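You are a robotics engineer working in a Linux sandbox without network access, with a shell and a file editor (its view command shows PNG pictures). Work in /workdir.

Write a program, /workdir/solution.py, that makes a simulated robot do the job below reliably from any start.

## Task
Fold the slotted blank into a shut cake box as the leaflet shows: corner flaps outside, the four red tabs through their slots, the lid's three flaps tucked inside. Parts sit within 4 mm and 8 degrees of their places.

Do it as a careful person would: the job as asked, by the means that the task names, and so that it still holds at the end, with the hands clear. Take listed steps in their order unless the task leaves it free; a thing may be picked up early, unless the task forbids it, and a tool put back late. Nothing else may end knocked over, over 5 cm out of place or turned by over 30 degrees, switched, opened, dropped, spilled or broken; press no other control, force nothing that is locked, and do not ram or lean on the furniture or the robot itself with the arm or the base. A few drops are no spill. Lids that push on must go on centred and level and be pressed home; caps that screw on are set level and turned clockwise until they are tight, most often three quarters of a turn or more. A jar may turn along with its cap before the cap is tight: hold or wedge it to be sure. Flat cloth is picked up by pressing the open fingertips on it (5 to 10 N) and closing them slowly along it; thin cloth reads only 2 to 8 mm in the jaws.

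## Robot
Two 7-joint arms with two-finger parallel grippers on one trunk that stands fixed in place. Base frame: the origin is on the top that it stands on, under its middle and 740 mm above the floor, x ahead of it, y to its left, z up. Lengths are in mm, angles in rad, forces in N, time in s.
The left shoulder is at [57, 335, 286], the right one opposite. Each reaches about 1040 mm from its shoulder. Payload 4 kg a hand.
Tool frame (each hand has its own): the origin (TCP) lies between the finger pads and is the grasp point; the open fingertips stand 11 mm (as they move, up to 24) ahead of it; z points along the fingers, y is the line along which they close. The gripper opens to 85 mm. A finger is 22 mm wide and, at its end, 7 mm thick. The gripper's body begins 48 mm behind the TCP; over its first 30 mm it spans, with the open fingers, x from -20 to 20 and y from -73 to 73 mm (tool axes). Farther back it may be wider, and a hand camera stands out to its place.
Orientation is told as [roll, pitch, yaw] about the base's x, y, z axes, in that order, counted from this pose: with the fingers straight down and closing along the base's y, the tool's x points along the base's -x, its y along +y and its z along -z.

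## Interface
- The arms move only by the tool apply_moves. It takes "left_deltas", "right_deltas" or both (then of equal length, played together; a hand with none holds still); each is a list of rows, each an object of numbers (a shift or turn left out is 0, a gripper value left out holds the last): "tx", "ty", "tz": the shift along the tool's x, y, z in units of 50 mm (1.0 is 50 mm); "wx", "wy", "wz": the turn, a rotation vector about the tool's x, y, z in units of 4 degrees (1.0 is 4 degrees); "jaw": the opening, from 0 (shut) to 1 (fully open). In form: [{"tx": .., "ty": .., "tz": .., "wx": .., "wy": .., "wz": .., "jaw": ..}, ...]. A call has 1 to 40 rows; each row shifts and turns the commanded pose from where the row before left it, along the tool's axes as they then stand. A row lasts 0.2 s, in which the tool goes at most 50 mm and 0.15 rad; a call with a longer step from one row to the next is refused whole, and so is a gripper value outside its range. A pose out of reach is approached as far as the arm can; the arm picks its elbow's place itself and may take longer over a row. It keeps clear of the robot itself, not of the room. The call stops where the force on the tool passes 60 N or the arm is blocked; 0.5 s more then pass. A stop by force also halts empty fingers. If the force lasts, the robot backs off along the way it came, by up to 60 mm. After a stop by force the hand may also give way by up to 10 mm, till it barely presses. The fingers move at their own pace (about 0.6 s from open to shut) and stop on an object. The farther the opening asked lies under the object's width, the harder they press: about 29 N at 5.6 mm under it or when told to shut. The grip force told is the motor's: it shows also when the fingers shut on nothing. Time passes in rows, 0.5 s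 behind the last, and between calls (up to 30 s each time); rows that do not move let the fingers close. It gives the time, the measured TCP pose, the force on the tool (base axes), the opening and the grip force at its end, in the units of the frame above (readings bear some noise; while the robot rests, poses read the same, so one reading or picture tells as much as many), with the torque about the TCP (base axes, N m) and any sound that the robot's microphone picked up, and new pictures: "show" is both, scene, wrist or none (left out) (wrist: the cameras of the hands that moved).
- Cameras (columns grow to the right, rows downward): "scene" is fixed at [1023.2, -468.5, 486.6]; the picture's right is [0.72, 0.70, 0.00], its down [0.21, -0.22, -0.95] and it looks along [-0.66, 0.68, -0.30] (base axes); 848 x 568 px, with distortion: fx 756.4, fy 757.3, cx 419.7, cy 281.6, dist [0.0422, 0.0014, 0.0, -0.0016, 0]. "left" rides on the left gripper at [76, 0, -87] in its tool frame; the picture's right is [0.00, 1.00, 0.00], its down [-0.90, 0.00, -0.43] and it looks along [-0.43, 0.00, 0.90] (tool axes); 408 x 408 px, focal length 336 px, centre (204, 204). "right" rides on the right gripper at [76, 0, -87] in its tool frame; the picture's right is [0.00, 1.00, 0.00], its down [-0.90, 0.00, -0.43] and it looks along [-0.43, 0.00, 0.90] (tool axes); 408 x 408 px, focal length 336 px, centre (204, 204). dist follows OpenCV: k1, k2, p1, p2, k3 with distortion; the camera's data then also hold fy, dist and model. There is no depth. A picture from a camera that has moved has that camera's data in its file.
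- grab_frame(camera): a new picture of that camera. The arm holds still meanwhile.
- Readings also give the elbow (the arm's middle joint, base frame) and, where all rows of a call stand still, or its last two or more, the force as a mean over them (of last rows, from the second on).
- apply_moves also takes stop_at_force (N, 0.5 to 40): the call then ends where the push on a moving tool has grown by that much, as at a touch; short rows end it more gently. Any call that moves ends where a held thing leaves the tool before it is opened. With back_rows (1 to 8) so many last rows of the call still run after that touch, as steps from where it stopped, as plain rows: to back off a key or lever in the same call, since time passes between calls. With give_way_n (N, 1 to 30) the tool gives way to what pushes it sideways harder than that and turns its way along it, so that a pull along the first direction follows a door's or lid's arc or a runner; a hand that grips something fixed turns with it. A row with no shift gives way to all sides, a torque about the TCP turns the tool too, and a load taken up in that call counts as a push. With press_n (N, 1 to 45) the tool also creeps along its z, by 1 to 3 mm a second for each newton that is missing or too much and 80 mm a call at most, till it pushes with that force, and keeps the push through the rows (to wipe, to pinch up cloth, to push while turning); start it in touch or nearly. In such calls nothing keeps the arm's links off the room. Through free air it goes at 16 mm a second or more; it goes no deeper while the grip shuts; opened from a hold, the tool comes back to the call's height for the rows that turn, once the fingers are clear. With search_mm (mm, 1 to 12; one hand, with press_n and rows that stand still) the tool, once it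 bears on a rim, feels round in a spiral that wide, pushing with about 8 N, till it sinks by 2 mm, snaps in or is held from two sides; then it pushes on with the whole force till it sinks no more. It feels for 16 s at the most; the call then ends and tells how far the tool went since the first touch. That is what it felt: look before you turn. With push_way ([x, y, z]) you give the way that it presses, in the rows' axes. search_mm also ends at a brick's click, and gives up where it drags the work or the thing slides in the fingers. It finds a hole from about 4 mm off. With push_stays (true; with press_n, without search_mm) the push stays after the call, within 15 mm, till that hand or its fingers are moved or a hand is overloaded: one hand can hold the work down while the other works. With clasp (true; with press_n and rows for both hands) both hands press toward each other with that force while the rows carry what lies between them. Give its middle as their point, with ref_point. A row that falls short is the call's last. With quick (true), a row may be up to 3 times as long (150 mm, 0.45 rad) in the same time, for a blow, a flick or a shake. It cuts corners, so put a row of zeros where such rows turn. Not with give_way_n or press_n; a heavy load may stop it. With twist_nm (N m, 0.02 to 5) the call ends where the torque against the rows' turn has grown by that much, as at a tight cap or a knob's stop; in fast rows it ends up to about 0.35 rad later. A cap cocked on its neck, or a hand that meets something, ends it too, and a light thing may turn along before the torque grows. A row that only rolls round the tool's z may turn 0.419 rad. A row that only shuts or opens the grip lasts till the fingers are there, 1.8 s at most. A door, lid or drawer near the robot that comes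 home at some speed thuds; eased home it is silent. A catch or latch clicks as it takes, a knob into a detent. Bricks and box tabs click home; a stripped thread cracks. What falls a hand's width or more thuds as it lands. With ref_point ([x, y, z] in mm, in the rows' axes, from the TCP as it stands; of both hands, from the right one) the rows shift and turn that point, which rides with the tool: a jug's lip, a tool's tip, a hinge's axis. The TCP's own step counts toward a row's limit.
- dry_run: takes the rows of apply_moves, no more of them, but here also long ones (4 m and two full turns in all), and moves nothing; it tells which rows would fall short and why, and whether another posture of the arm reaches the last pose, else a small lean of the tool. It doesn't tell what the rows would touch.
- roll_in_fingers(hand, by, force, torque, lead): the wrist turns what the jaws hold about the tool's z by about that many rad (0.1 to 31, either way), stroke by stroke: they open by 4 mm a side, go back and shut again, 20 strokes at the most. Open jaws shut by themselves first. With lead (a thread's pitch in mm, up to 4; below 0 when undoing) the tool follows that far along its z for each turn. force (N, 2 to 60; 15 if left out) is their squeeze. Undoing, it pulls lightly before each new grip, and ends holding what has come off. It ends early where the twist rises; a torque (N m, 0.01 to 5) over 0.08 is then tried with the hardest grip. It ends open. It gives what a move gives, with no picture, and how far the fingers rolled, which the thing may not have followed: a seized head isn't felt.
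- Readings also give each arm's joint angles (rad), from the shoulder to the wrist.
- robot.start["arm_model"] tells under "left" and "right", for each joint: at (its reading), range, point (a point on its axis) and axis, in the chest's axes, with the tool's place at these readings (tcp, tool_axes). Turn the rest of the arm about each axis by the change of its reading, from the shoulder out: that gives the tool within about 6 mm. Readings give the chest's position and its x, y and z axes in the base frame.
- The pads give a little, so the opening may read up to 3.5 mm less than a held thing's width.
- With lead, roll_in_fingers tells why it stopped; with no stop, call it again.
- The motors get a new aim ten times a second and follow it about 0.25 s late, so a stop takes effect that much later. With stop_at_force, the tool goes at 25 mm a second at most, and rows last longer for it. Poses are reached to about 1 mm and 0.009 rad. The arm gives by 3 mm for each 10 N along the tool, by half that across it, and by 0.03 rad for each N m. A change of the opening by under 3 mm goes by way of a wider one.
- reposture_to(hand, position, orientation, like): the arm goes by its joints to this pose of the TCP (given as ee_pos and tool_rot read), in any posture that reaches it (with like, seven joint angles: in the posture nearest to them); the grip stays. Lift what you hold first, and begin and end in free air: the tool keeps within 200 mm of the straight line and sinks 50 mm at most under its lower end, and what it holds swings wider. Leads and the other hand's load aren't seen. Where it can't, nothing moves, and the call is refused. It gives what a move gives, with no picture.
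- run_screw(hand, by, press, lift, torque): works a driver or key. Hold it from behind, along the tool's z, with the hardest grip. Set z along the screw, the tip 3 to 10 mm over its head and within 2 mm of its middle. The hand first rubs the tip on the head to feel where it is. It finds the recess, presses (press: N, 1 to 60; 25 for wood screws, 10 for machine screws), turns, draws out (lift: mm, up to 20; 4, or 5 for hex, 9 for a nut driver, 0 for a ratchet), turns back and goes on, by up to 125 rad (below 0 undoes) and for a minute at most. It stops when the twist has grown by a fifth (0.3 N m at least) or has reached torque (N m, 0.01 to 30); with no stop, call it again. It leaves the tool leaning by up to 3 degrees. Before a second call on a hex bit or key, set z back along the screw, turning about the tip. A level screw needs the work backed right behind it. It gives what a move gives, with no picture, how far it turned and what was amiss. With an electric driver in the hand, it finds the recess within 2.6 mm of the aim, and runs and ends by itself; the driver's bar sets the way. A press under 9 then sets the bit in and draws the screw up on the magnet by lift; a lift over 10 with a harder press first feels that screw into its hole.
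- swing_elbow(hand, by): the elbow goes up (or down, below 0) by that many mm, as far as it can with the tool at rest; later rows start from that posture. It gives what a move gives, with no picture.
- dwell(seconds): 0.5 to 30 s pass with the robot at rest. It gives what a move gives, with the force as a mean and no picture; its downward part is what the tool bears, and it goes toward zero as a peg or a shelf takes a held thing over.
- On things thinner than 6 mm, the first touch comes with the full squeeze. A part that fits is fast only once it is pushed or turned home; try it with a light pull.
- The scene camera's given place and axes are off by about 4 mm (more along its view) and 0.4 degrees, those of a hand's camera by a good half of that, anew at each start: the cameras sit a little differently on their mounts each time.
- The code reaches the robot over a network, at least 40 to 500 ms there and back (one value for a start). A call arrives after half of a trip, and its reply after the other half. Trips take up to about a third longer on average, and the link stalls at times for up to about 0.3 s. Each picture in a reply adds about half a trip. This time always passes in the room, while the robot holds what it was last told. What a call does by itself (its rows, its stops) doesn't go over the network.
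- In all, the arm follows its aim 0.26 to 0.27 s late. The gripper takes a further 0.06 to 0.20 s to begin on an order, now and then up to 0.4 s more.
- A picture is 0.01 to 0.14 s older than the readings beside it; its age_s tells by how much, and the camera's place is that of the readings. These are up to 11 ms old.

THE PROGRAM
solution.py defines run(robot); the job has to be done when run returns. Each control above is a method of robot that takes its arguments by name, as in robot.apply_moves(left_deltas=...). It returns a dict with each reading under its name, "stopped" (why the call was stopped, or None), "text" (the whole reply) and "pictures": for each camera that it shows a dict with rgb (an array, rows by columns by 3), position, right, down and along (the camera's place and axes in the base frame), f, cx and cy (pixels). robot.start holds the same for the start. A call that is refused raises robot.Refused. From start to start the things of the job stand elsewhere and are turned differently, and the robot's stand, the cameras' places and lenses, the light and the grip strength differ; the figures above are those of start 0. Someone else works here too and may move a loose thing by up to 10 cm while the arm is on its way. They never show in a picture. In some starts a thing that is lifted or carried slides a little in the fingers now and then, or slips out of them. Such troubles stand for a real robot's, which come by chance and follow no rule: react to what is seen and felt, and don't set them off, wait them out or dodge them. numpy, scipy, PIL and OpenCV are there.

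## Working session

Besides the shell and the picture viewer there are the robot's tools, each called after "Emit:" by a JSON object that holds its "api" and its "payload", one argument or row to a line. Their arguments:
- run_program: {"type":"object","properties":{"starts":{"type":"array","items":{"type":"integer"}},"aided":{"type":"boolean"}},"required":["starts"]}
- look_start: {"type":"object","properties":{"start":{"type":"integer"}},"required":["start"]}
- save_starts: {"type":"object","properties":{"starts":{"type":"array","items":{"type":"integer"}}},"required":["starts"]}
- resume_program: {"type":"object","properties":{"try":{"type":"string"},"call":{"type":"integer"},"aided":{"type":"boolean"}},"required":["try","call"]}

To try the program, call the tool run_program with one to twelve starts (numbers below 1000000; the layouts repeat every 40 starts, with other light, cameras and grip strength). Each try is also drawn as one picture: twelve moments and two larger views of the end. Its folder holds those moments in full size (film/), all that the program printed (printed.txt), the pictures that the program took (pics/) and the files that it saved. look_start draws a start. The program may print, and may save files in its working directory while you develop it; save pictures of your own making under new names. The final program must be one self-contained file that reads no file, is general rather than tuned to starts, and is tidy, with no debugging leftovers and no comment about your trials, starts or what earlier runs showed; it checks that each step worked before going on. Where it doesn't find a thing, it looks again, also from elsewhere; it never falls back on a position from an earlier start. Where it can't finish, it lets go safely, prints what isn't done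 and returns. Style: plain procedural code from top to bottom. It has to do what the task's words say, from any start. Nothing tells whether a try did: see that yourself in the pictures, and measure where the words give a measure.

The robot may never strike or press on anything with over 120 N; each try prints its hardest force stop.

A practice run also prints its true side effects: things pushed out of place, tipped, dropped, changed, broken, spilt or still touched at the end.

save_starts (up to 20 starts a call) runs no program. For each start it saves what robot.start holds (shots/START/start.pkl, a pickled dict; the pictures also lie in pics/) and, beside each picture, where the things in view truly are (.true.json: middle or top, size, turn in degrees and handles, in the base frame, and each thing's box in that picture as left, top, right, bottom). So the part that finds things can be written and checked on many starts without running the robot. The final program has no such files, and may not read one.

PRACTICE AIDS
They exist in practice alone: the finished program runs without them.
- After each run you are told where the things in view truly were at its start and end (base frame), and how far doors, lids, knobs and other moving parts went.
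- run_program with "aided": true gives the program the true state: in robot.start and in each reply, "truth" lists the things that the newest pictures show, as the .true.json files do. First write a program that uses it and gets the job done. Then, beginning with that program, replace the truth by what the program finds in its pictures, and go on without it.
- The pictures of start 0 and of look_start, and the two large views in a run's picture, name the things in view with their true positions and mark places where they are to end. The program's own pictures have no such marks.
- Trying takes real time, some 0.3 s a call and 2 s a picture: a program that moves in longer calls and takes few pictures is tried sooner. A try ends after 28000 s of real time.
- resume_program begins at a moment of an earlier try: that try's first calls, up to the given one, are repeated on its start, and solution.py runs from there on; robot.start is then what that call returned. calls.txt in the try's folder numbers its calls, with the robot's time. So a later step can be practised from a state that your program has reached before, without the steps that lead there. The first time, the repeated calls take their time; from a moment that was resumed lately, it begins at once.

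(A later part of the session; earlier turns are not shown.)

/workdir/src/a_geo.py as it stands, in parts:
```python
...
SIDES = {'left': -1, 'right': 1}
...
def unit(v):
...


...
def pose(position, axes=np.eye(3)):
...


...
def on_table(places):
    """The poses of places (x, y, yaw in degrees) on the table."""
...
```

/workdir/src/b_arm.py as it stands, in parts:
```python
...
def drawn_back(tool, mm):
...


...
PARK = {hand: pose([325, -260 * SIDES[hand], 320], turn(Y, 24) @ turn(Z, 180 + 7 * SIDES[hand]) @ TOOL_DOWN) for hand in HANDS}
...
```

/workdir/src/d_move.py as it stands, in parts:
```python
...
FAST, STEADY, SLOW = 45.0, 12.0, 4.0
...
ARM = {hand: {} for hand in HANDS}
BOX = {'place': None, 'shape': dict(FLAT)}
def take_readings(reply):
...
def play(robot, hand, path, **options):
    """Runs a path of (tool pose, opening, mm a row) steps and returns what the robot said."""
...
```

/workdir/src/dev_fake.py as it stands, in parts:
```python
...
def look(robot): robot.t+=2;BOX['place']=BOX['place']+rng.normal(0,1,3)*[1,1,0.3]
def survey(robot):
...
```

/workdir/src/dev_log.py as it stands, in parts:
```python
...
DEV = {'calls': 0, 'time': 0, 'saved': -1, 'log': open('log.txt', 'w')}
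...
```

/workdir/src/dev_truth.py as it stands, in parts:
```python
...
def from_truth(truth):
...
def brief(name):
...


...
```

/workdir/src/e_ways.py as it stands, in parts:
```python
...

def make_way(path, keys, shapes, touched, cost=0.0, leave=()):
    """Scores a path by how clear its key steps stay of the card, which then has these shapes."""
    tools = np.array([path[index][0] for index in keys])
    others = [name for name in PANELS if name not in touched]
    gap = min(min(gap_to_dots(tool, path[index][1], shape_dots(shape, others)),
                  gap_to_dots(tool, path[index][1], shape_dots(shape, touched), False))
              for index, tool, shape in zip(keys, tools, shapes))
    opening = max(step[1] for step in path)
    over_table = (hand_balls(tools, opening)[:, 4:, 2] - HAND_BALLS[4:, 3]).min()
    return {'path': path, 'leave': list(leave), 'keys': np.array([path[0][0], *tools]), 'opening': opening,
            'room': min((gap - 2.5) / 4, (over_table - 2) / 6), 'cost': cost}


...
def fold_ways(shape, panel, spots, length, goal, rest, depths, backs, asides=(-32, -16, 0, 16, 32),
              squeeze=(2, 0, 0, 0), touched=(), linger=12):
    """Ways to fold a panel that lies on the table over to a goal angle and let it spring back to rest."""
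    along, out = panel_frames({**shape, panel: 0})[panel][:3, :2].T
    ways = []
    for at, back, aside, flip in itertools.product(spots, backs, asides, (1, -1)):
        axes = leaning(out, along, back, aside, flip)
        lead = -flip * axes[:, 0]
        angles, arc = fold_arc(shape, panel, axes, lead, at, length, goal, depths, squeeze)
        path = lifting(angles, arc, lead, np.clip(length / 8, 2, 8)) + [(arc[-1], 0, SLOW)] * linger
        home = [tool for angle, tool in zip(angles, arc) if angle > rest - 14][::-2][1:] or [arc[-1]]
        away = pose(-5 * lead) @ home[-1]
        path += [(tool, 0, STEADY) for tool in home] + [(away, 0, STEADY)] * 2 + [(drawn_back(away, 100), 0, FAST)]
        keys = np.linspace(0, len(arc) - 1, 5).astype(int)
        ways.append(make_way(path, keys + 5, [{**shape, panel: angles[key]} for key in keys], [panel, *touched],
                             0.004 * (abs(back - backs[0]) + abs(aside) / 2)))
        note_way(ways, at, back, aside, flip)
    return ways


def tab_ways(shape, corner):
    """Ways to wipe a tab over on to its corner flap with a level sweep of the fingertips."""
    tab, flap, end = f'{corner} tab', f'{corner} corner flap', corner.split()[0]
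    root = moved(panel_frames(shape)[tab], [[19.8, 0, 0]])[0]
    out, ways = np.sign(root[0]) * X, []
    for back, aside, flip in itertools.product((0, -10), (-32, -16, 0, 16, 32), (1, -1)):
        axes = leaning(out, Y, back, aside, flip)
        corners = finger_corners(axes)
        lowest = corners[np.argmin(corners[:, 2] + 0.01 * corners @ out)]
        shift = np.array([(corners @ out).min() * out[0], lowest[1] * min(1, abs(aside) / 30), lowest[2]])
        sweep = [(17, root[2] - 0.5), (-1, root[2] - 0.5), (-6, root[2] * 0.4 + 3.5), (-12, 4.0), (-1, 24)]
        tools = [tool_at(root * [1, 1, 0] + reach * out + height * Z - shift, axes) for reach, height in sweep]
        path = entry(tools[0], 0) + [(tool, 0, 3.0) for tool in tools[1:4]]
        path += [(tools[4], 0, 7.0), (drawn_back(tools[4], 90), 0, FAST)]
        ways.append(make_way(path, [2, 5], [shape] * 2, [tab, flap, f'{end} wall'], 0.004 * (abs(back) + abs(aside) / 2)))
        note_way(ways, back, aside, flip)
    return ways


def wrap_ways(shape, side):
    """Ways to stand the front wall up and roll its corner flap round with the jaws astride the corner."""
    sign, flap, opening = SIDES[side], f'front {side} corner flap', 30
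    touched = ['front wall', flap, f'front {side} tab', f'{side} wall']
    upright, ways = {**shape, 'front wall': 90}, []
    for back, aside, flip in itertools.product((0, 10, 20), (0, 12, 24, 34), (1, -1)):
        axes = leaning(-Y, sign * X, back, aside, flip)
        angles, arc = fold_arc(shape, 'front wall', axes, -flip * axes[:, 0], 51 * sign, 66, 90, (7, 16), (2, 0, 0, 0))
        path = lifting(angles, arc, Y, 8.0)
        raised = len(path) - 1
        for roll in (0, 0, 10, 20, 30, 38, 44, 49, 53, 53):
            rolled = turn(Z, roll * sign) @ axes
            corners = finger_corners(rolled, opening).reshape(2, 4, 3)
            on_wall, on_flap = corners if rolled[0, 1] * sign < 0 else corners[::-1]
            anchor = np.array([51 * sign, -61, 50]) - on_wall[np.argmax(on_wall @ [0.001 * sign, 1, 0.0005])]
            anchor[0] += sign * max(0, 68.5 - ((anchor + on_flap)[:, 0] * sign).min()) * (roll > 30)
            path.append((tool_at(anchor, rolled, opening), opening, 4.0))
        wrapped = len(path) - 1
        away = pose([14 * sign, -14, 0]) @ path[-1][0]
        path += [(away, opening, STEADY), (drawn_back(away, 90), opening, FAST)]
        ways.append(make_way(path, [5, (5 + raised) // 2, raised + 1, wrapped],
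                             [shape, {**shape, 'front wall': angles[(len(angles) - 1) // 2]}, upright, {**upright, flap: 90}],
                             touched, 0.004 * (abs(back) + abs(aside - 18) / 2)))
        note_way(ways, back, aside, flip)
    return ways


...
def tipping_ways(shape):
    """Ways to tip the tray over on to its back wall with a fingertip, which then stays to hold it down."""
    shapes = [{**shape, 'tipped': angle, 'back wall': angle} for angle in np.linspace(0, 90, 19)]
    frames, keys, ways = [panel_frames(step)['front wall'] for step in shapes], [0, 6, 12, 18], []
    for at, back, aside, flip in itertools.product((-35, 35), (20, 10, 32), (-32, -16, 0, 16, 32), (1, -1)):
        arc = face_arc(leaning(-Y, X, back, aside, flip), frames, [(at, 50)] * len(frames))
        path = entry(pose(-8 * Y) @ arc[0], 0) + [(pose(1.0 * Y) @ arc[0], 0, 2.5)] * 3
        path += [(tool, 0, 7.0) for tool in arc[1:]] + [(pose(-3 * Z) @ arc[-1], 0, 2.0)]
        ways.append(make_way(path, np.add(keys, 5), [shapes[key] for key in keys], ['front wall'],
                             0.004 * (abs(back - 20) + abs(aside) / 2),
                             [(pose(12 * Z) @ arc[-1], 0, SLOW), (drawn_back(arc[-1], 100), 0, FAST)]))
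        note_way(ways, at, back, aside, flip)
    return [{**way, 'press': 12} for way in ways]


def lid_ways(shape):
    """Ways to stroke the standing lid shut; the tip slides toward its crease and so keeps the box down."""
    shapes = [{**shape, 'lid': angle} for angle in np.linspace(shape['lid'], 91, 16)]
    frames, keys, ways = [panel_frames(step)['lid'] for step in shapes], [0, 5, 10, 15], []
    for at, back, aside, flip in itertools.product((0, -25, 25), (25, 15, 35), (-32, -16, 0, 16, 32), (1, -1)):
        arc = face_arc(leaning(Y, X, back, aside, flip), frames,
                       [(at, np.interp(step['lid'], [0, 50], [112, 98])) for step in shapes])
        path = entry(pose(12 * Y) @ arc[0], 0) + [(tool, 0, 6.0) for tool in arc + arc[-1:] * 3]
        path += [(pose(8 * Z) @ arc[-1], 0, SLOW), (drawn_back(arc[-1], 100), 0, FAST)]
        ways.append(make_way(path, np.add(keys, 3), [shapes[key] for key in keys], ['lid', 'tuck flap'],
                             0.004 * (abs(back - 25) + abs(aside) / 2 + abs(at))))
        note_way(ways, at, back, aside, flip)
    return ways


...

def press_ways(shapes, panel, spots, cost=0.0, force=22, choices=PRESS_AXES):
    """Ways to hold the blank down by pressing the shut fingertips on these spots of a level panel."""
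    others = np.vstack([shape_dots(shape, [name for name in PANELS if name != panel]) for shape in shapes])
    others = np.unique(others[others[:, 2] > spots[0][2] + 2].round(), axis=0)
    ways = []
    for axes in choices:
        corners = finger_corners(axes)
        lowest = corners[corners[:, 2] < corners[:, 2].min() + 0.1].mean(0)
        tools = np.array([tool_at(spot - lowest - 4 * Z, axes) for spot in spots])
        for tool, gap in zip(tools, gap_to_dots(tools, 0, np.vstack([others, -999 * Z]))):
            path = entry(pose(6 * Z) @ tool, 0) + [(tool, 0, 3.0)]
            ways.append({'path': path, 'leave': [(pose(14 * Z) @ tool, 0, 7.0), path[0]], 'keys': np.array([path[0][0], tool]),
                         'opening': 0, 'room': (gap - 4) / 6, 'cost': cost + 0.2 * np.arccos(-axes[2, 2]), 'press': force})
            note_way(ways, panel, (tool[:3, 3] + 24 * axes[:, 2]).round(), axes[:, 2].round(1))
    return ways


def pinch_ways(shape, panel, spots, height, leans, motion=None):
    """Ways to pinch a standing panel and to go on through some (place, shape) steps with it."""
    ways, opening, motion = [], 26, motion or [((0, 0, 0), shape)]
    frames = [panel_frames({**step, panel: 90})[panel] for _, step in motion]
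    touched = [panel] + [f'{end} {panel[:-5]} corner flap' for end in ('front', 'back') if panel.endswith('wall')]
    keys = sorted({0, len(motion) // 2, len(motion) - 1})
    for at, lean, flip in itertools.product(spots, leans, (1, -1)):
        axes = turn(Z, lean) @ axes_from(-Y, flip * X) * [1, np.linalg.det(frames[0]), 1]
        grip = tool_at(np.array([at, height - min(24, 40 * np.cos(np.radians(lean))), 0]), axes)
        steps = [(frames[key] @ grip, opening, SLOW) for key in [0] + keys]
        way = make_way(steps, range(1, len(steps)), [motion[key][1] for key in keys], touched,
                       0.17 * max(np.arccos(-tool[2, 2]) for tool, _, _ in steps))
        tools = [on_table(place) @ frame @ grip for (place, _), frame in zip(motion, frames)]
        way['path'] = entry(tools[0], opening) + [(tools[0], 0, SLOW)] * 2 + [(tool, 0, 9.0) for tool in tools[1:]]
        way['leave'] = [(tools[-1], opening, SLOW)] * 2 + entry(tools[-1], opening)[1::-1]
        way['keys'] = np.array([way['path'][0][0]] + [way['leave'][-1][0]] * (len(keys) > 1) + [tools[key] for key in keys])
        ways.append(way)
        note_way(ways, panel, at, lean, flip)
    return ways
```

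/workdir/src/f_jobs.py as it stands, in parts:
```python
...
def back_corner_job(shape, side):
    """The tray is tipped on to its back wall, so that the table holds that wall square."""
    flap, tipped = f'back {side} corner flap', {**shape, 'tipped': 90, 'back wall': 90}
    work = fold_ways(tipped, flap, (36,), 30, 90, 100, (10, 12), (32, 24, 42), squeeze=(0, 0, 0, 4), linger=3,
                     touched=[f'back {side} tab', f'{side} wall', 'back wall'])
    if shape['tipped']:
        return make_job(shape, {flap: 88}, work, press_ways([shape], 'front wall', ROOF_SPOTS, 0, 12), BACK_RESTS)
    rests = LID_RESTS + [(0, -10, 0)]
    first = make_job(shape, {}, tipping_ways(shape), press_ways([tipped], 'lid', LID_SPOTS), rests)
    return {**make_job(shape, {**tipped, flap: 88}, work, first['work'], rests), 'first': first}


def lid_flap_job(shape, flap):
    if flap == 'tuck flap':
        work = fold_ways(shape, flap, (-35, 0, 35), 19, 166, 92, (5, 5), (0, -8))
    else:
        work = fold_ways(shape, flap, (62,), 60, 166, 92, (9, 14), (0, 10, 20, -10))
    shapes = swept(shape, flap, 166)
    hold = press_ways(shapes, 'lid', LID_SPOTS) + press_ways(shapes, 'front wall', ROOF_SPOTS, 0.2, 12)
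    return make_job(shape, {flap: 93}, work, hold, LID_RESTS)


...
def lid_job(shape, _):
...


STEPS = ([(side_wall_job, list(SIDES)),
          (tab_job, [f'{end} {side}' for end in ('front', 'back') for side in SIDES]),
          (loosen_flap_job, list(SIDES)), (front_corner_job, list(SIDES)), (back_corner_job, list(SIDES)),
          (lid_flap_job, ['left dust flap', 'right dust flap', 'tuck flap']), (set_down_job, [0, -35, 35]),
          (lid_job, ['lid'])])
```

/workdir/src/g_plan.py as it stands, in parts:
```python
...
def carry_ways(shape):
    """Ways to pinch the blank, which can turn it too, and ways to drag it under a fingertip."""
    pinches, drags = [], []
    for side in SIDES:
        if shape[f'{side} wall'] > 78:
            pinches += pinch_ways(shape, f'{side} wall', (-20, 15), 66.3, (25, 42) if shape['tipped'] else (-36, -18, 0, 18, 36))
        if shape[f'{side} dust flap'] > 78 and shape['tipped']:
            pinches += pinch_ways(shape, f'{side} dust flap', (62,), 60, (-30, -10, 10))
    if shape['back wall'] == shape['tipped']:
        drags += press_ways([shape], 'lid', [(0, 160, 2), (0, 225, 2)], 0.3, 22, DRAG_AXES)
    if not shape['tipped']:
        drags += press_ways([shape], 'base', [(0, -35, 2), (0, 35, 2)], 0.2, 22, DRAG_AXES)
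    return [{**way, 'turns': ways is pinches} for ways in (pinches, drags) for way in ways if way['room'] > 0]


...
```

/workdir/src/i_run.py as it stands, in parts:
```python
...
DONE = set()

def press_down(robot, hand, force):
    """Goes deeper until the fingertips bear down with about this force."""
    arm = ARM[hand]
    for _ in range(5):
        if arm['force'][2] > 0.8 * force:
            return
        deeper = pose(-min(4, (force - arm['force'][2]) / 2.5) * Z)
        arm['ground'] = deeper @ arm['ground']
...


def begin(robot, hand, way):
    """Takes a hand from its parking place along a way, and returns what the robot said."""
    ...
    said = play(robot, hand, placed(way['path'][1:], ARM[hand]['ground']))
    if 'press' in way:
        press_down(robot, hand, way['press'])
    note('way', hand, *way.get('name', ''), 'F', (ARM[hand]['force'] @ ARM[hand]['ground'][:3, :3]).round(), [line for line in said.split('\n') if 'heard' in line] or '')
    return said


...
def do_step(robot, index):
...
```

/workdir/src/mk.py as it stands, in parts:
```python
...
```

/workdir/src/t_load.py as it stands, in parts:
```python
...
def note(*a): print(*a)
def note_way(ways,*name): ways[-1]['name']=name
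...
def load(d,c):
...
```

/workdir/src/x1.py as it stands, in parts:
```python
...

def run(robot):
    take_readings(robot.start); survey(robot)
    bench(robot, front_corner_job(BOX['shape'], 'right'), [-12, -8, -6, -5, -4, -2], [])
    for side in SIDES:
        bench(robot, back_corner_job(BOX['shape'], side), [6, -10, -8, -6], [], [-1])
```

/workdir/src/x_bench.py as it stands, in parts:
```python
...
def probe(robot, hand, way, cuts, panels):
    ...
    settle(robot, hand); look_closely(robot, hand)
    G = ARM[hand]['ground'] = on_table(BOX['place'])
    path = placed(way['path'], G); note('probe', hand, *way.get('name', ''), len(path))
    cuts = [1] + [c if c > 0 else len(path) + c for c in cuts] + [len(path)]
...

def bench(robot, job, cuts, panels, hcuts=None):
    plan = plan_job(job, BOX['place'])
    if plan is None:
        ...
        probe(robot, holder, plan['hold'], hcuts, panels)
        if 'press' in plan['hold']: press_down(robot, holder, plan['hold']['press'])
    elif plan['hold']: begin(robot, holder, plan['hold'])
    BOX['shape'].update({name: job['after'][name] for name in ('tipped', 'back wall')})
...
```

```bash
cd /workdir/src
python3 - <<'E'
s=open('e_ways.py').read()
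s=s.replace('''def make_way(path, keys, shapes, touched, cost=0.0, leave=()):''','''def make_way(path, leave, keys, shapes, touched, cost, press=None):''')
s=s.replace("""'room': min((gap - 2.5) / 4, (over_table - 2) / 6), 'cost': cost}""","""'room': min((gap - 2.5) / 4, (over_table - 2) / 6), 'cost': cost, 'press': press}""")
s=s.replace("'leave': list(leave)","'leave': leave")
s=s.replace("touched=(), linger=12):","touched=(), linger=12, press=None):")
s=s.replace('''        path += [(tool, 0, STEADY) for tool in home] + [(away, 0, STEADY)] * 2 + [(drawn_back(away, 100), 0, FAST)]
''','''        leave = [(tool, 0, STEADY) for tool in home] + [(away, 0, STEADY)] * 2 + [(drawn_back(away, 100), 0, FAST)]
''')
s=s.replace('''make_way(path, keys + 5, [{**shape, panel: angles[key]} for key in keys], [panel, *touched],
                             0.004 * (abs(back - backs[0]) + abs(aside) / 2)))''','''make_way(path, leave, keys + 5, [{**shape, panel: angles[key]} for key in keys], [panel, *touched],
                             0.004 * (abs(back - backs[0]) + abs(aside) / 2), press))''')
s=s.replace('''        path += [(tools[4], 0, 7.0), (drawn_back(tools[4], 90), 0, FAST)]
        ways.append(make_way(path, [2, 5], [shape] * 2, [tab, flap, f'{end} wall'], 0.004 * (abs(back) + abs(aside) / 2)))''','''        leave = [(tools[4], 0, 7.0), (drawn_back(tools[4], 90), 0, FAST)]
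        ways.append(make_way(path, leave, [2, 5], [shape] * 2, [tab, flap, f'{end} wall'], 0.004 * (abs(back) + abs(aside) / 2)))''')
s=s.replace('''        path += [(away, opening, STEADY), (drawn_back(away, 90), opening, FAST)]
        ways.append(make_way(path, [5,''','''        leave = [(away, opening, STEADY), (drawn_back(away, 90), opening, FAST)]
        ways.append(make_way(path, leave, [5,''')
s=s.replace("touched, 0.004 * (abs(back) + abs(aside - 18) / 2)))","touched, 0.004 * (abs(back) + abs(aside - 18) / 2), -HOME_PUSH * sign * X))")
s=s.replace('''        ways.append(make_way(path, np.add(keys, 5), [shapes[key] for key in keys], ['front wall'],
                             0.004 * (abs(back - 20) + abs(aside) / 2),
                             [(pose(12 * Z) @ arc[-1], 0, SLOW), (drawn_back(arc[-1], 100), 0, FAST)]))
        note_way(ways, at, back, aside, flip)
    return [{**way, 'press': 12} for way in ways]''','''        leave = [(pose(12 * Z) @ arc[-1], 0, SLOW), (drawn_back(arc[-1], 100), 0, FAST)]
        ways.append(make_way(path, leave, np.add(keys, 5), [shapes[key] for key in keys], ['front wall'],
                             0.004 * (abs(back - 20) + abs(aside) / 2), -ROOF_PUSH * Z))
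        note_way(ways, at, back, aside, flip)
    return ways''')
s=s.replace('''        path += [(pose(8 * Z) @ arc[-1], 0, SLOW), (drawn_back(arc[-1], 100), 0, FAST)]
        ways.append(make_way(path, np.add''','''        leave = [(pose(8 * Z) @ arc[-1], 0, SLOW), (drawn_back(arc[-1], 100), 0, FAST)]
        ways.append(make_way(path, leave, np.add''')
s=s.replace("'press': force})","'press': -force * Z})")
s=s.replace("cost=0.0, force=22,","cost=0.0, force=FLOOR_PUSH,")
s=s.replace("way = make_way(steps, range","way = make_way(steps, [], range")
s=s.replace("def make_way","FLOOR_PUSH, ROOF_PUSH, HOME_PUSH = 22, 16, 9\n\n\ndef make_way")
open('e_ways.py','w').write(s)
s=open('f_jobs.py').read()
s=s.replace("squeeze=(0, 0, 0, 4), linger=3,\n                     touched=[f'back {side} tab', f'{side} wall', 'back wall'])","squeeze=(0, 0, 0, 4), linger=1,\n                     touched=[f'back {side} tab', f'{side} wall', 'back wall'], press=-HOME_PUSH * SIDES[side] * X)")
s=s.replace("ROOF_SPOTS, 0, 12)","ROOF_SPOTS, 0, ROOF_PUSH)").replace("ROOF_SPOTS, 0.2, 12)","ROOF_SPOTS, 0.2, ROOF_PUSH)")
open('f_jobs.py','w').write(s)
s=open('g_plan.py').read()
s=s.replace("0.3, 22, DRAG","0.3, FLOOR_PUSH, DRAG").replace("0.2, 22, DRAG","0.2, FLOOR_PUSH, DRAG")
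open('g_plan.py','w').write(s)
s=open('i_run.py').read()
a=s.index('def press_down');b=s.index('def begin')
s=s[:a]+'''def press(robot, hand, push, idle):
    """Goes on until the fingertips push with about this force. Returns whether they do, and what the robot said."""
    arm, way, said = ARM[hand], unit(push), ''
    for _ in range(5):
        missing = (push + arm['force'] - idle) @ way
        note('  press', hand, '%.1f' % missing, {brief(n): a for n, a in from_truth(robot.grab_frame(camera=hand)['truth'])[1].items() if 'corner' in n or 'wall' in n} if abs(way[2]) < 0.5 else '')
        if missing < 0.2 * np.linalg.norm(push):
            return True, said
        deeper = pose(min(4 if way[2] < -0.9 else 1.5, missing / 2.5) * way)
        arm['ground'] = deeper @ arm['ground']
        said += play(robot, hand, [(deeper @ arm['tool'], arm['opening'], 2.0)])
    return False, said


'''+s[b:]
s=s.replace('''    ARM[hand]['ground'] = on_table(BOX['place'])
    said =''','''    ARM[hand]['ground'], idle = on_table(BOX['place']), ARM[hand]['force']
    said =''')
s=s.replace('''    if 'press' in way:
        press_down(robot, hand, way['press'])
''','''    if way['press'] is not None:
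        said += press(robot, hand, ARM[hand]['ground'][:3, :3] @ way['press'], idle)[1]
''')
s=s.replace("[line for line in said.split('\\n') if 'heard' in line] or '')","'CLICK' * said.count('click'))")
open('i_run.py','w').write(s)
s=open('x_bench.py').read()
s=s.replace("""        if 'press' in plan['hold']: press_down(robot, holder, plan['hold']['press'])\n""","")
s=s.replace("\ndef bench","    if way['press'] is not None: press(robot, hand, G[:3, :3] @ way['press'], 0)\n\ndef bench")
open('x_bench.py','w').write(s)
open('x1.py','w').write(s+'''
def run(robot):
    take_readings(robot.start); survey(robot)
    BOX['shape']['back left corner flap'] = 70
    do_step(robot, 4)
    for flap in ['left dust flap', 'right dust flap', 'tuck flap']:
        bench(robot, lid_flap_job(BOX['shape'], flap), [8, -19, -12], [])
''')
E
python3 mk.py truth resume=026_start19:235 extra=x1.py
```

```text
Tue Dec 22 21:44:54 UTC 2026
1321 lines
```

Emit:
{"api": "resume_program", "payload": {
  "try": "026_start19",
  "call": 235,
  "aided": true
}}

```text
start 19: the program ran to its end; ended at 870 s after 114 calls; force stops 0; side effects: none; picture: runs/027_start19/film.png
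truly, at the start (base frame, mm): sturdy cake box middle [220.0, -12.0, 1.0], turned -166.0 degrees; cake box leaflet middle [487.0, -317.0, 133.0], turned -87.0 degrees; green staff t-shirt middle [607.0, 143.0, 44.0], its own corners (two of the hem, then the upper outer ends) [[513.0, 135.0, 4.0], [617.0, 162.0, 2.0], [526.0, 14.0, 12.0], [538.0, 202.0, 1.0]], the middle of its top edge [717.0, 111.0, 5.0], 12% lying open; sturdy cake box left dust flap middle [350.0, -174.0, 6.0], turned to 14.0 degrees (shut 90.0, open 0.0); sturdy cake box front left tab middle [304.0, 90.0, 12.0], turned to 16.0 degrees (shut 84.0, open 0.0); sturdy cake box back left tab middle [342.0, -64.0, 8.0], turned to 16.0 degrees (shut 84.0, open 0.0); sturdy cake box tuck flap middle [282.0, -262.0, 4.0], turned to 16.0 degrees (shut 90.0, open 0.0); sturdy cake box back left corner flap middle [325.0, -82.0, 3.0], turned to 10.0 degrees (shut 90.0, open 0.0); sturdy cake box front left corner flap middle [280.0, 98.0, 10.0], turned to 10.0 degrees (shut 90.0, open 0.0); sturdy cake box lid middle [265.0, -194.0, 1.0], turned to -0.0 degrees (shut 90.0, open 0.0); sturdy cake box left wall middle [319.0, 13.0, 9.0], turned to 14.0 degrees (shut 90.0, open 0.0); sturdy cake box back wall middle [243.0, -103.0, 1.0], turned to -0.0 degrees (shut 90.0, open 0.0); sturdy cake box right dust flap middle [181.0, -215.0, 6.0], turned to 14.0 degrees (shut 90.0, open 0.0); sturdy cake box front wall middle [198.0, 79.0, 8.0], turned to 12.0 degrees (shut 90.0, open 0.0); sturdy cake box back right corner flap middle [160.0, -123.0, 3.0], turned to 10.0 degrees (shut 90.0, open 0.0)
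truly, at the end (base frame, mm): sturdy cake box middle [146.0, -166.0, 62.0], turned -48.0 degrees; sturdy cake box front right corner flap middle [218.0, -197.0, 108.0], turned to 88.1 degrees (shut 90.0, open 0.0); sturdy cake box front wall middle [171.0, -143.0, 122.0], turned to 90.5 degrees (shut 90.0, open 0.0); sturdy cake box right wall middle [218.0, -194.0, 61.0], turned to 90.0 degrees (shut 90.0, open 0.0); cake box leaflet middle [487.0, -317.0, 133.0], turned -87.0 degrees; sturdy cake box back right tab middle [204.0, -202.0, 32.0], turned to 80.9 degrees (shut 84.0, open 0.0); sturdy cake box right dust flap middle [283.0, -129.0, 22.0], turned to 95.9 degrees (shut 90.0, open 0.0); sturdy cake box back right corner flap middle [217.0, -197.0, 15.0], turned to 89.9 degrees (shut 90.0, open 0.0); sturdy cake box front left corner flap middle [123.0, -91.0, 108.0], turned to 88.5 degrees (shut 90.0, open 0.0); sturdy cake box left wall middle [125.0, -92.0, 61.0], turned to 90.0 degrees (shut 90.0, open 0.0); sturdy cake box back wall middle [171.0, -144.0, 1.0], turned to 90.5 degrees (shut 90.0, open 0.0); sturdy cake box lid middle [240.0, -81.0, 1.0], turned to -0.0 degrees (shut 90.0, open 0.0); sturdy cake box tuck flap middle [284.0, -42.0, 11.0], turned to 94.0 degrees (shut 90.0, open 0.0); sturdy cake box back left tab middle [116.0, -105.0, 31.0], turned to 92.0 degrees (shut 84.0, open 0.0); sturdy cake box left dust flap middle [197.0, -33.0, 22.0], turned to 96.0 degrees (shut 90.0, open 0.0); sturdy cake box back left corner flap middle [122.0, -92.0, 15.0], turned to 89.8 degrees (shut 90.0, open 0.0)
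truly, parts that move: sturdy cake box left dust flap turns from 90 (shut) to 0 (open) degrees: 14 at the start, 14 to 165.1 on the way, 96 at the end; sturdy cake box front left tab turns from 84 (shut) to 0 (open) degrees: 16 at the start, 16 to 86.9 on the way, 86.9 at the end; sturdy cake box back left tab turns from 84 (shut) to 0 (open) degrees: 16 at the start, 16 to 92.2 on the way, 92 at the end; sturdy cake box tuck flap turns from 90 (shut) to 0 (open) degrees: 16 at the start, 16 to 162 on the way, 94 at the end; sturdy cake box back left corner flap turns from 90 (shut) to 0 (open) degrees: 10 at the start, 10 to 90.8 on the way, 89.8 at the end; sturdy cake box front left corner flap turns from 90 (shut) to 0 (open) degrees: 10 at the start, 10 to 90.6 on the way, 88.5 at the end; sturdy cake box lid turns from 90 (shut) to 0 (open) degrees: -0 at the start, -0.3 to 0.2 on the way, -0 at the end; sturdy cake box left wall turns from 90 (shut) to 0 (open) degrees: 14 at the start, 14 to 90 on the way, 90 at the end
. -258.   12.] -> [ 102. -208.  -48.]
283  713 way right right wall 15 42 1 F [ 0.  1. -0.] 
286  720 look scene moved [-1.2  0.8 -0.   0.6] fit 0.3 {}
290  730   press right 8.0 
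291  731   press right -1.7 
291  731 way right front wall [-45.  88. 120.] [ 0.  0. -1.] F [ 3. -3. 17.] 
293  736 resync [-0.3 -2.   1.1] 0.003
294  736 probe left 62 0 16 -1 44
296  741  step 7 e [-1.1  0.8 -1. ] F [-3.   0.3  1.3] slid [ 0.  0. -0.] {} 
298  746  step 24 e [-1.   0.3 -1.5] F [-0.7 -0.2  0.9] slid [-0.  0. -0.] {'ldf': 123.4} 
300  750  step 31 e [ 0.   0.5 -1. ] F [0.3 0.2 1.8] slid [-0.  1. -0.] {'ldf': 165.0} 
302  754  step 43 e [-0.3  0.7 -0.9] F [0.3 0.4 0.7] slid [-0.  1. -0.] {} 
307  766 look scene moved [ 0.2 -0.2  0.   0.5] fit 0.6 {'ldf': 96.1}
307  766 all {'fw': 90.5, 'rw': 90.0, 'rdf': 14.0, 'flcf': 89.1, 'lw': 90.0, 'bw': 90.5, 'l': 0.1, 'blt': 92.0, 'tf': 16.0, 'ldf': 96.1, 'blcf': 90.3}
311  777   press right 10.7 
312  778   press right 1.4 
312  778 way right front wall [  0.  88. 120.] [ 0.  0. -1.] F [ 2. -2. 16.] 
315  786 probe left 62 -10 16 -1 44
317  791  step 7 e [0.6 0.3 0.3] F [ 2.   0.3 -0.1] slid [0. 0. 0.] {'rdf': 27.2, 'brcf': 90.3, 'ldf': 96.1} 
319  796  step 24 e [-1.2  0.5  0.6] F [0.6 0.8 0.1] slid [0. 0. 0.] {'rdf': 124.5, 'flcf': 88.9, 'brt': 80.9, 'blcf': 90.1} 
321  800  step 31 e [-1.9  0.9 -0.4] F [1.3 1.1 0.9] slid [0. 0. 0.] {'rdf': 164.8} 
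323  804  step 43 e [-1.5  1.   0. ] F [-0.1  0.1  1.1] slid [0. 0. 0.] {} 
328  820 look scene moved [0.2 0.5 0.2 0.5] fit 0.6 {'rdf': 96.0}
328  820 all {'fw': 90.5, 'rw': 90.0, 'brt': 80.9, 'rdf': 96.0, 'flcf': 88.8, 'lw': 90.0, 'bw': 90.5, 'l': 0.1, 'blt': 92.0, 'tf': 16.0, 'ldf': 96.0, 'blcf': 90.0}
332  832   press right 8.7 
333  833   press right -0.4 
333  833 way right front wall [ 38.  81. 123.] [-0.2 -0.2 -1. ] F [ 1. -2. 16.] 
336  837 probe left -35 -8 0 1 44
338  842  step 7 e [-1.1  2.6 -1.4] F [-1.4  4.6  0. ] slid [-0. -0.  0.] {'tf': 23.5, 'rdf': 96.0} 
340  848  step 24 e [-1.5  0.5 -0.1] F [-1.   2.8  2.2] slid [ 0. -1.  0.] {'tf': 119.7, 'flcf': 88.6} 
342  851  step 31 e [-0.7 -0.1  0.1] F [0.3 0.4 3.2] slid [ 0. -1.  0.] {'tf': 162.0} 
344  855  step 43 e [-0.7  0.3  0.1] F [-0.5 -0.7  1.7] slid [-0. -1.  0.] {'tf': 161.4} 
349  869 look scene moved [-0.3 -0.6  0.3  0.4] fit 0.5 {'tf': 94.0}
349  869 all {'fw': 90.5, 'rw': 90.0, 'rdf': 95.9, 'flcf': 88.5, 'lw': 90.0, 'bw': 90.5, 'l': -0.0, 'tf': 94.0, 'blt': 92.0, 'ldf': 96.0, 'blcf': 89.8}
349  869 end
```

```bash
cd /workdir/src; head -20 ../runs/027_start19/log.txt | cut -c1-170
cp x_bench.py x1.py; cat >> x1.py <<'E'

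def run(robot):
    take_readings(robot.start); survey(robot)
    DONE.update((5, p) for p in STEPS[5][1])
    do_step(robot, 6)
    note('all', {brief(n): a for n, a in from_truth(DEV['reply']['truth'])[1].items()})
    bench(robot, lid_job(BOX['shape'], 0), [4, 8, 11, 13, 15, 16, 17, 18], [])
    for i in range(2):
        robot.dwell(seconds=20); look(robot)
E
python3 mk.py truth resume=027_start19:349 extra=x1.py
```

```text
235    0 back_corner_job left left 1.11
239  620   press right 7.1 
240  621   press right -0.9 
240  621 way right front wall [ 45.  98. 123.] [ 0.   0.3 -1. ] F [-2. -0. 16.] 
245  632   press left 5.6 {'blcf': 86.9, 'lw': 89.9, 'fw': 90.5, 'flcf': 89.7, 'rw': 90.0, 'bw': 90.5, 'brcf': 49.8}
247  634   press left 4.7 {'blcf': 90.5, 'lw': 89.9, 'fw': 90.5, 'flcf': 89.7, 'rw': 90.0, 'bw': 90.5, 'brcf': 49.8}
249  636   press left 3.2 {'blcf': 90.7, 'lw': 89.9, 'fw': 90.5, 'flcf': 89.7, 'rw': 90.0, 'bw': 90.5, 'brcf': 49.8}
251  637   press left 3.1 {'blcf': 90.7, 'lw': 90.0, 'fw': 90.5, 'flcf': 89.6, 'rw': 90.0, 'bw': 90.5, 'brcf': 49.8}
253  639   press left 2.0 {'blcf': 90.8, 'lw': 90.0, 'fw': 90.5, 'flcf': 89.6, 'rw': 90.0, 'bw': 90.5, 'brcf': 49.8}
254  641 way left 36 24 0 -1 F [-7.  1.  1.] 
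259  654 look scene moved [-0.4 -0.9  0.1  0.5] fit 0.6 {'blcf': 90.7}
259  654 back_corner_job right left 1.07
263  666   press right 5.9 
264  667   press right -1.0 
264  667 way right front wall [  0.  88. 120.] [ 0.  0. -1.] F [ 1. -3. 16.] 
269  678   press left 3.8 {'fw': 90.5, 'brcf': 88.4, 'rw': 90.0, 'flcf': 89.4, 'bw': 90.6, 'lw': 90.0, 'blcf': 90.6}
271  680   press left 2.6 {'fw': 90.5, 'brcf': 90.8, 'rw': 90.0, 'flcf': 89.4, 'bw': 90.6, 'lw': 90.0, 'blcf': 90.6}
273  682   press left 0.4 {'fw': 90.5, 'brcf': 90.8, 'rw': 90.0, 'flcf': 89.4, 'bw': 90.6, 'lw': 90.0, 'blcf': 90.6}
273  682 way left 36 32 32 1 F [ 8.  1. -1.] CLICK
279  699 look scene moved [-0.6 -0.3 -0.2  0.6] fit 0.5 {'brcf': 90.7}
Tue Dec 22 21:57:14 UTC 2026
1323 lines
```

Emit:
{"api": "resume_program", "payload": {
  "try": "027_start19",
  "call": 349,
  "aided": true
}}

```text
start 19: the program ran to its end; ended at 1013 s after 45 calls; force stops 0; side effects: none; picture: runs/028_start19/film.png
truly, at the start (base frame, mm): sturdy cake box middle [220.0, -12.0, 1.0], turned -166.0 degrees; cake box leaflet middle [487.0, -317.0, 133.0], turned -87.0 degrees; green staff t-shirt middle [607.0, 143.0, 44.0], its own corners (two of the hem, then the upper outer ends) [[513.0, 135.0, 4.0], [617.0, 162.0, 2.0], [526.0, 14.0, 12.0], [538.0, 202.0, 1.0]], the middle of its top edge [717.0, 111.0, 5.0], 12% lying open; sturdy cake box left dust flap middle [350.0, -174.0, 6.0], turned to 14.0 degrees (shut 90.0, open 0.0); sturdy cake box front left tab middle [304.0, 90.0, 12.0], turned to 16.0 degrees (shut 84.0, open 0.0); sturdy cake box back left tab middle [342.0, -64.0, 8.0], turned to 16.0 degrees (shut 84.0, open 0.0); sturdy cake box tuck flap middle [282.0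, -262.0, 4.0], turned to 16.0 degrees (shut 90.0, open 0.0); sturdy cake box back left corner flap middle [325.0, -82.0, 3.0], turned to 10.0 degrees (shut 90.0, open 0.0); sturdy cake box front left corner flap middle [280.0, 98.0, 10.0], turned to 10.0 degrees (shut 90.0, open 0.0); sturdy cake box lid middle [265.0, -194.0, 1.0], turned to -0.0 degrees (shut 90.0, open 0.0); sturdy cake box left wall middle [319.0, 13.0, 9.0], turned to 14.0 degrees (shut 90.0, open 0.0); sturdy cake box back wall middle [243.0, -103.0, 1.0], turned to -0.0 degrees (shut 90.0, open 0.0); sturdy cake box right dust flap middle [181.0, -215.0, 6.0], turned to 14.0 degrees (shut 90.0, open 0.0); sturdy cake box front wall middle [198.0, 79.0, 8.0], turned to 12.0 degrees (shut 90.0, open 0.0); sturdy cake box back right corner flap middle [160.0, -123.0, 3.0], turned to 10.0 degrees (shut 90.0, open 0.0)
truly, at the end (base frame, mm): sturdy cake box middle [392.0, 89.0, 1.0], turned 97.0 degrees; sturdy cake box right dust flap middle [325.0, 146.0, 131.0], turned to 95.6 degrees (shut 90.0, open 0.0); sturdy cake box tuck flap middle [306.0, 79.0, 185.0], turned to 94.1 degrees (shut 90.0, open 0.0); sturdy cake box lid middle [313.0, 80.0, 126.0], turned to -13.9 degrees (shut 90.0, open 0.0); cake box leaflet middle [487.0, -317.0, 133.0], turned -87.0 degrees; sturdy cake box back right corner flap middle [336.0, 154.0, 34.0], turned to 89.6 degrees (shut 90.0, open 0.0); sturdy cake box right wall middle [384.0, 158.0, 35.0], turned to 90.0 degrees (shut 90.0, open 0.0); sturdy cake box left dust flap middle [341.0, 16.0, 131.0], turned to 89.8 degrees (shut 90.0, open 0.0); sturdy cake box back right tab middle [354.0, 151.0, 21.0], turned to 80.8 degrees (shut 84.0, open 0.0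); sturdy cake box front right corner flap middle [430.0, 165.0, 33.0], turned to 87.9 degrees (shut 90.0, open 0.0); sturdy cake box front right tab middle [414.0, 159.0, 20.0], turned to 85.9 degrees (shut 84.0, open 0.0); sturdy cake box back wall middle [330.0, 82.0, 34.0], turned to 88.0 degrees (shut 90.0, open 0.0); sturdy cake box front wall middle [452.0, 96.0, 34.0], turned to 90.2 degrees (shut 90.0, open 0.0); sturdy cake box left wall middle [400.0, 20.0, 35.0], turned to 90.0 degrees (shut 90.0, open 0.0); sturdy cake box back left corner flap middle [351.0, 5.0, 33.0], turned to 54.4 degrees (shut 90.0, open 0.0); sturdy cake box front left corner flap middle [451.0, 16.0, 33.0], turned to 52.7 degrees (shut 90.0, open 0.0)
truly, parts that move: sturdy cake box left dust flap turns from 90 (shut) to 0 (open) degrees: 14 at the start, 14 to 165.1 on the way, 89.8 at the end; sturdy cake box front left tab turns from 84 (shut) to 0 (open) degrees: 16 at the start, 16 to 86.8 on the way, 86.8 at the end; sturdy cake box back left tab turns from 84 (shut) to 0 (open) degrees: 16 at the start, 16 to 92.1 on the way, 88.8 at the end; sturdy cake box tuck flap turns from 90 (shut) to 0 (open) degrees: 16 at the start, 16 to 162 on the way, 94.1 at the end; sturdy cake box back left corner flap turns from 90 (shut) to 0 (open) degrees: 10 at the start, 10 to 90.8 on the way, 54.4 at the end; sturdy cake box front left corner flap turns from 90 (shut) to 0 (open) degrees: 10 at the start, 10 to 89.8 on the way, 52.7 at the end; sturdy cake box lid turns from 90 (shut) to 0 (open) degrees: -0 at the start, -18.7 to 0.2 on the way, -13.9 at the end; sturdy cake box left wall turns from 90 (shut) to 0 (open) degrees: 14 at the start, 14 to 90.3 on the way, 90 at the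 end
349    0 carry left pinch [ 101. -207.  -48.] -> [ 276.  118. -228.]
351  881 resync [ 0.2  3.5 -0.3] 0.004
353  885 way left left dust flap 62 -10 1 F [ 1.  0. -1.] 
357  902 look scene moved [-2.8 -3.   0.   0.6] fit 0.6 {'brcf': 89.8, 'frcf': 88.0, 'ldf': 89.8}
357  902 set_down_job -35 right 1.14
361  919 way left left wall -15 25 -1 F [ 1. -0.  4.] 
365  927 look scene moved [-1.7 -4.  -0.1 -0. ] fit 0.6 {'blcf': 54.4, 'bw': 88.0, 'flcf': 52.8, 'l': -18.7}
365  927 all {'rdf': 95.6, 'tf': 94.1, 'l': -18.7, 'frcf': 88.0, 'rw': 90.0, 'frt': 85.9, 'brcf': 89.7, 'ldf': 89.8, 'brt': 80.8, 'fw': 90.4, 'bw': 88.0, 'lw': 90.3, 'flcf': 52.8, 'blcf': 54.4}
367  933 resync [-1.  -3.2 -1.1] 0.007
368  933 probe left 0 25 0 -1 22
370  936  step 3 e [1.1 0.  1.2] F [-0.4 -0.7 -0.7] slid [0. 0. 0.] {} 
372  940  step 7 e [0.6 0.5 0.6] F [-0.6 -0.4 -0.3] slid [52.  6. -0.] {'l': -13.9, 'flcf': 52.8} 
374  944  step 10 e [1.1 0.  0.7] F [0.3 0.1 0.3] slid [81. 10. -0.] {'l': -13.4} 
376  947  step 12 e [ 1.1 -0.1  1.1] F [ 0.3  0.3 -0.6] slid [94. 10. -0.] {} 
378  950  step 14 e [ 0.3 -0.2  1.2] F [-0.4 -0.2  0.6] slid [102.  11.  -0.] {'l': -13.9} 
380  952  step 15 e [ 0.9 -0.   0.8] F [ 0.9 -0.2  0.7] slid [104.  11.  -0.] {} 
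382  954  step 16 e [ 0.9 -0.4  1.3] F [ 0.   0.3 -1.5] slid [105.  11.  -0.] {} 
384  956  step 17 e [1.1 0.3 1.4] F [ 0.4 -0.9 -0.3] slid [106.  12.  -0.] {} 
386  959  step 21 e [ 1.1 -0.1  1.1] F [ 0.6 -0.3 -0.5] slid [106.  12.  -0.] {} 
389  969 reposture left [-0.01  0.   -0.02 -0.    0.01  0.   -0.01]
390  969 look scene moved [105.6  11.6  -0.2  -0. ] fit 1.1 {'bw': 88.0, 'l': -13.9}
390  969 all {'rdf': 95.6, 'tf': 94.1, 'l': -13.9, 'brcf': 89.6, 'rw': 90.0, 'ldf': 89.8, 'brt': 80.8, 'frcf': 87.9, 'frt': 85.9, 'bw': 88.0, 'fw': 90.2, 'lw': 90.0, 'blcf': 54.4, 'flcf': 52.7}
392  991 look scene moved [ 0.  0. -0. -0.] fit 0.6 {'bw': 88.0}
394 1012 look scene moved [-0.  0. -0. -0.] fit 0.6 {'bw': 88.0}
394 1012 end
```

View /workdir/runs/028_start19/film.png

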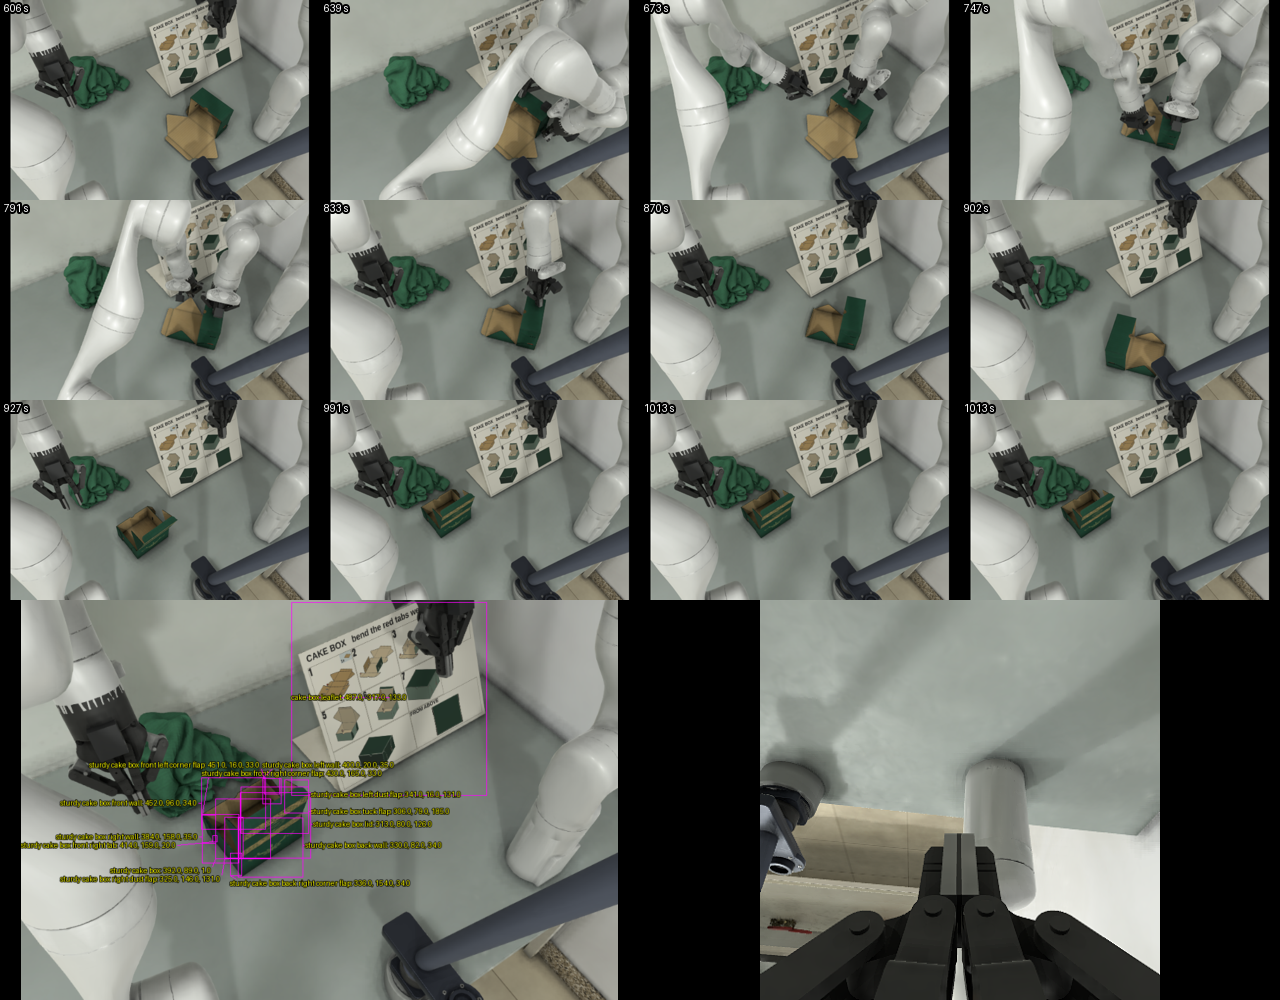

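```bash
cd /workdir; ls runs/028_start19/*.z; ls runs/002_start1/pics runs/002_start1 | head -30; ls pics work/*.png
```

```text
runs/028_start19/state_357.z
runs/028_start19/state_365.z
runs/028_start19/state_390.z
runs/002_start1:
pics

runs/002_start1/pics:
000_left.json
000_left.png
000_right.json
000_right.png
000_scene.json
000_scene.png
work/sheet0.png
work/sheet1.png
work/sheet2.png
work/sheet3.png
work/v.png
work/v2.png

pics:
```

```bash
cd /workdir; ls runs/004_start19 runs/004_start19/pics runs/005_start19/pics | head -30
```

```text
runs/004_start19:
calls.txt
film
film.png
pics
printed.txt
solution.py

runs/004_start19/pics:
000_left.json
000_left.png
000_right.json
000_right.png
000_scene.json
000_scene.png
007_right.json
007_right.png
010_right.json
010_right.png
013_right.json
013_right.png

runs/005_start19/pics:
000_left.json
000_left.png
000_right.json
000_right.png
000_scene.json
000_scene.png
002_right.json
```

```bash
cd /workdir; python3 -c "
import cv2,numpy as np
a=[cv2.imread(f'runs/004_start19/pics/{n:03d}_right.png') for n in (7,10,13)]
cv2.imwrite('work/v.png',cv2.resize(np.hstack(a),None,fx=1.3,fy=1.3,interpolation=cv2.INTER_CUBIC))"
```

```text
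(no output)
```

View /workdir/work/v.png

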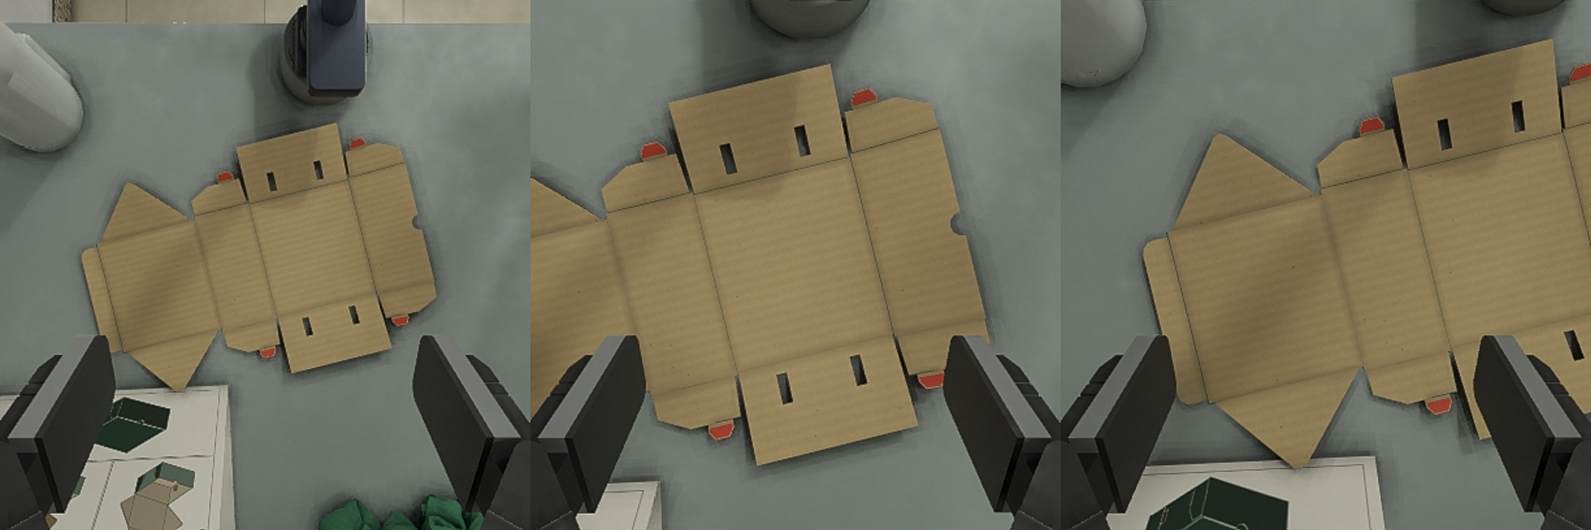

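```bash
cd /workdir; python3 - <<'E'
import cv2,numpy as np,json,glob
best=[]
for s in range(40):
    for c in ['scene','left','right']:
        for t in json.load(open(f'shots/{s}/pics/000_{c}.true.json'))['things']:
            if 'leaflet' in t['name']:
                b=t['box'] if 'box' in t else [v for k,v in t.items() if 'box' in k][0]
                best.append(((b[2]-b[0])*(b[3]-b[1]),s,c,b))
best.sort(reverse=True);print(best[:6])
ims=[]
for _,s,c,b in best[:6]:
    im=cv2.imread(f'shots/{s}/pics/000_{c}.png')[max(0,int(b[1])):int(b[3]),max(0,int(b[0])):int(b[2])]
    ims.append(cv2.resize(im,(520,400),interpolation=cv2.INTER_CUBIC))
cv2.imwrite('work/v.png',np.vstack([np.hstack(ims[:3]),np.hstack(ims[3:])]))
E
```

```text
Traceback (most recent call last):
  File "<stdin>", line 7, in <module>
IndexError: list index out of range
```

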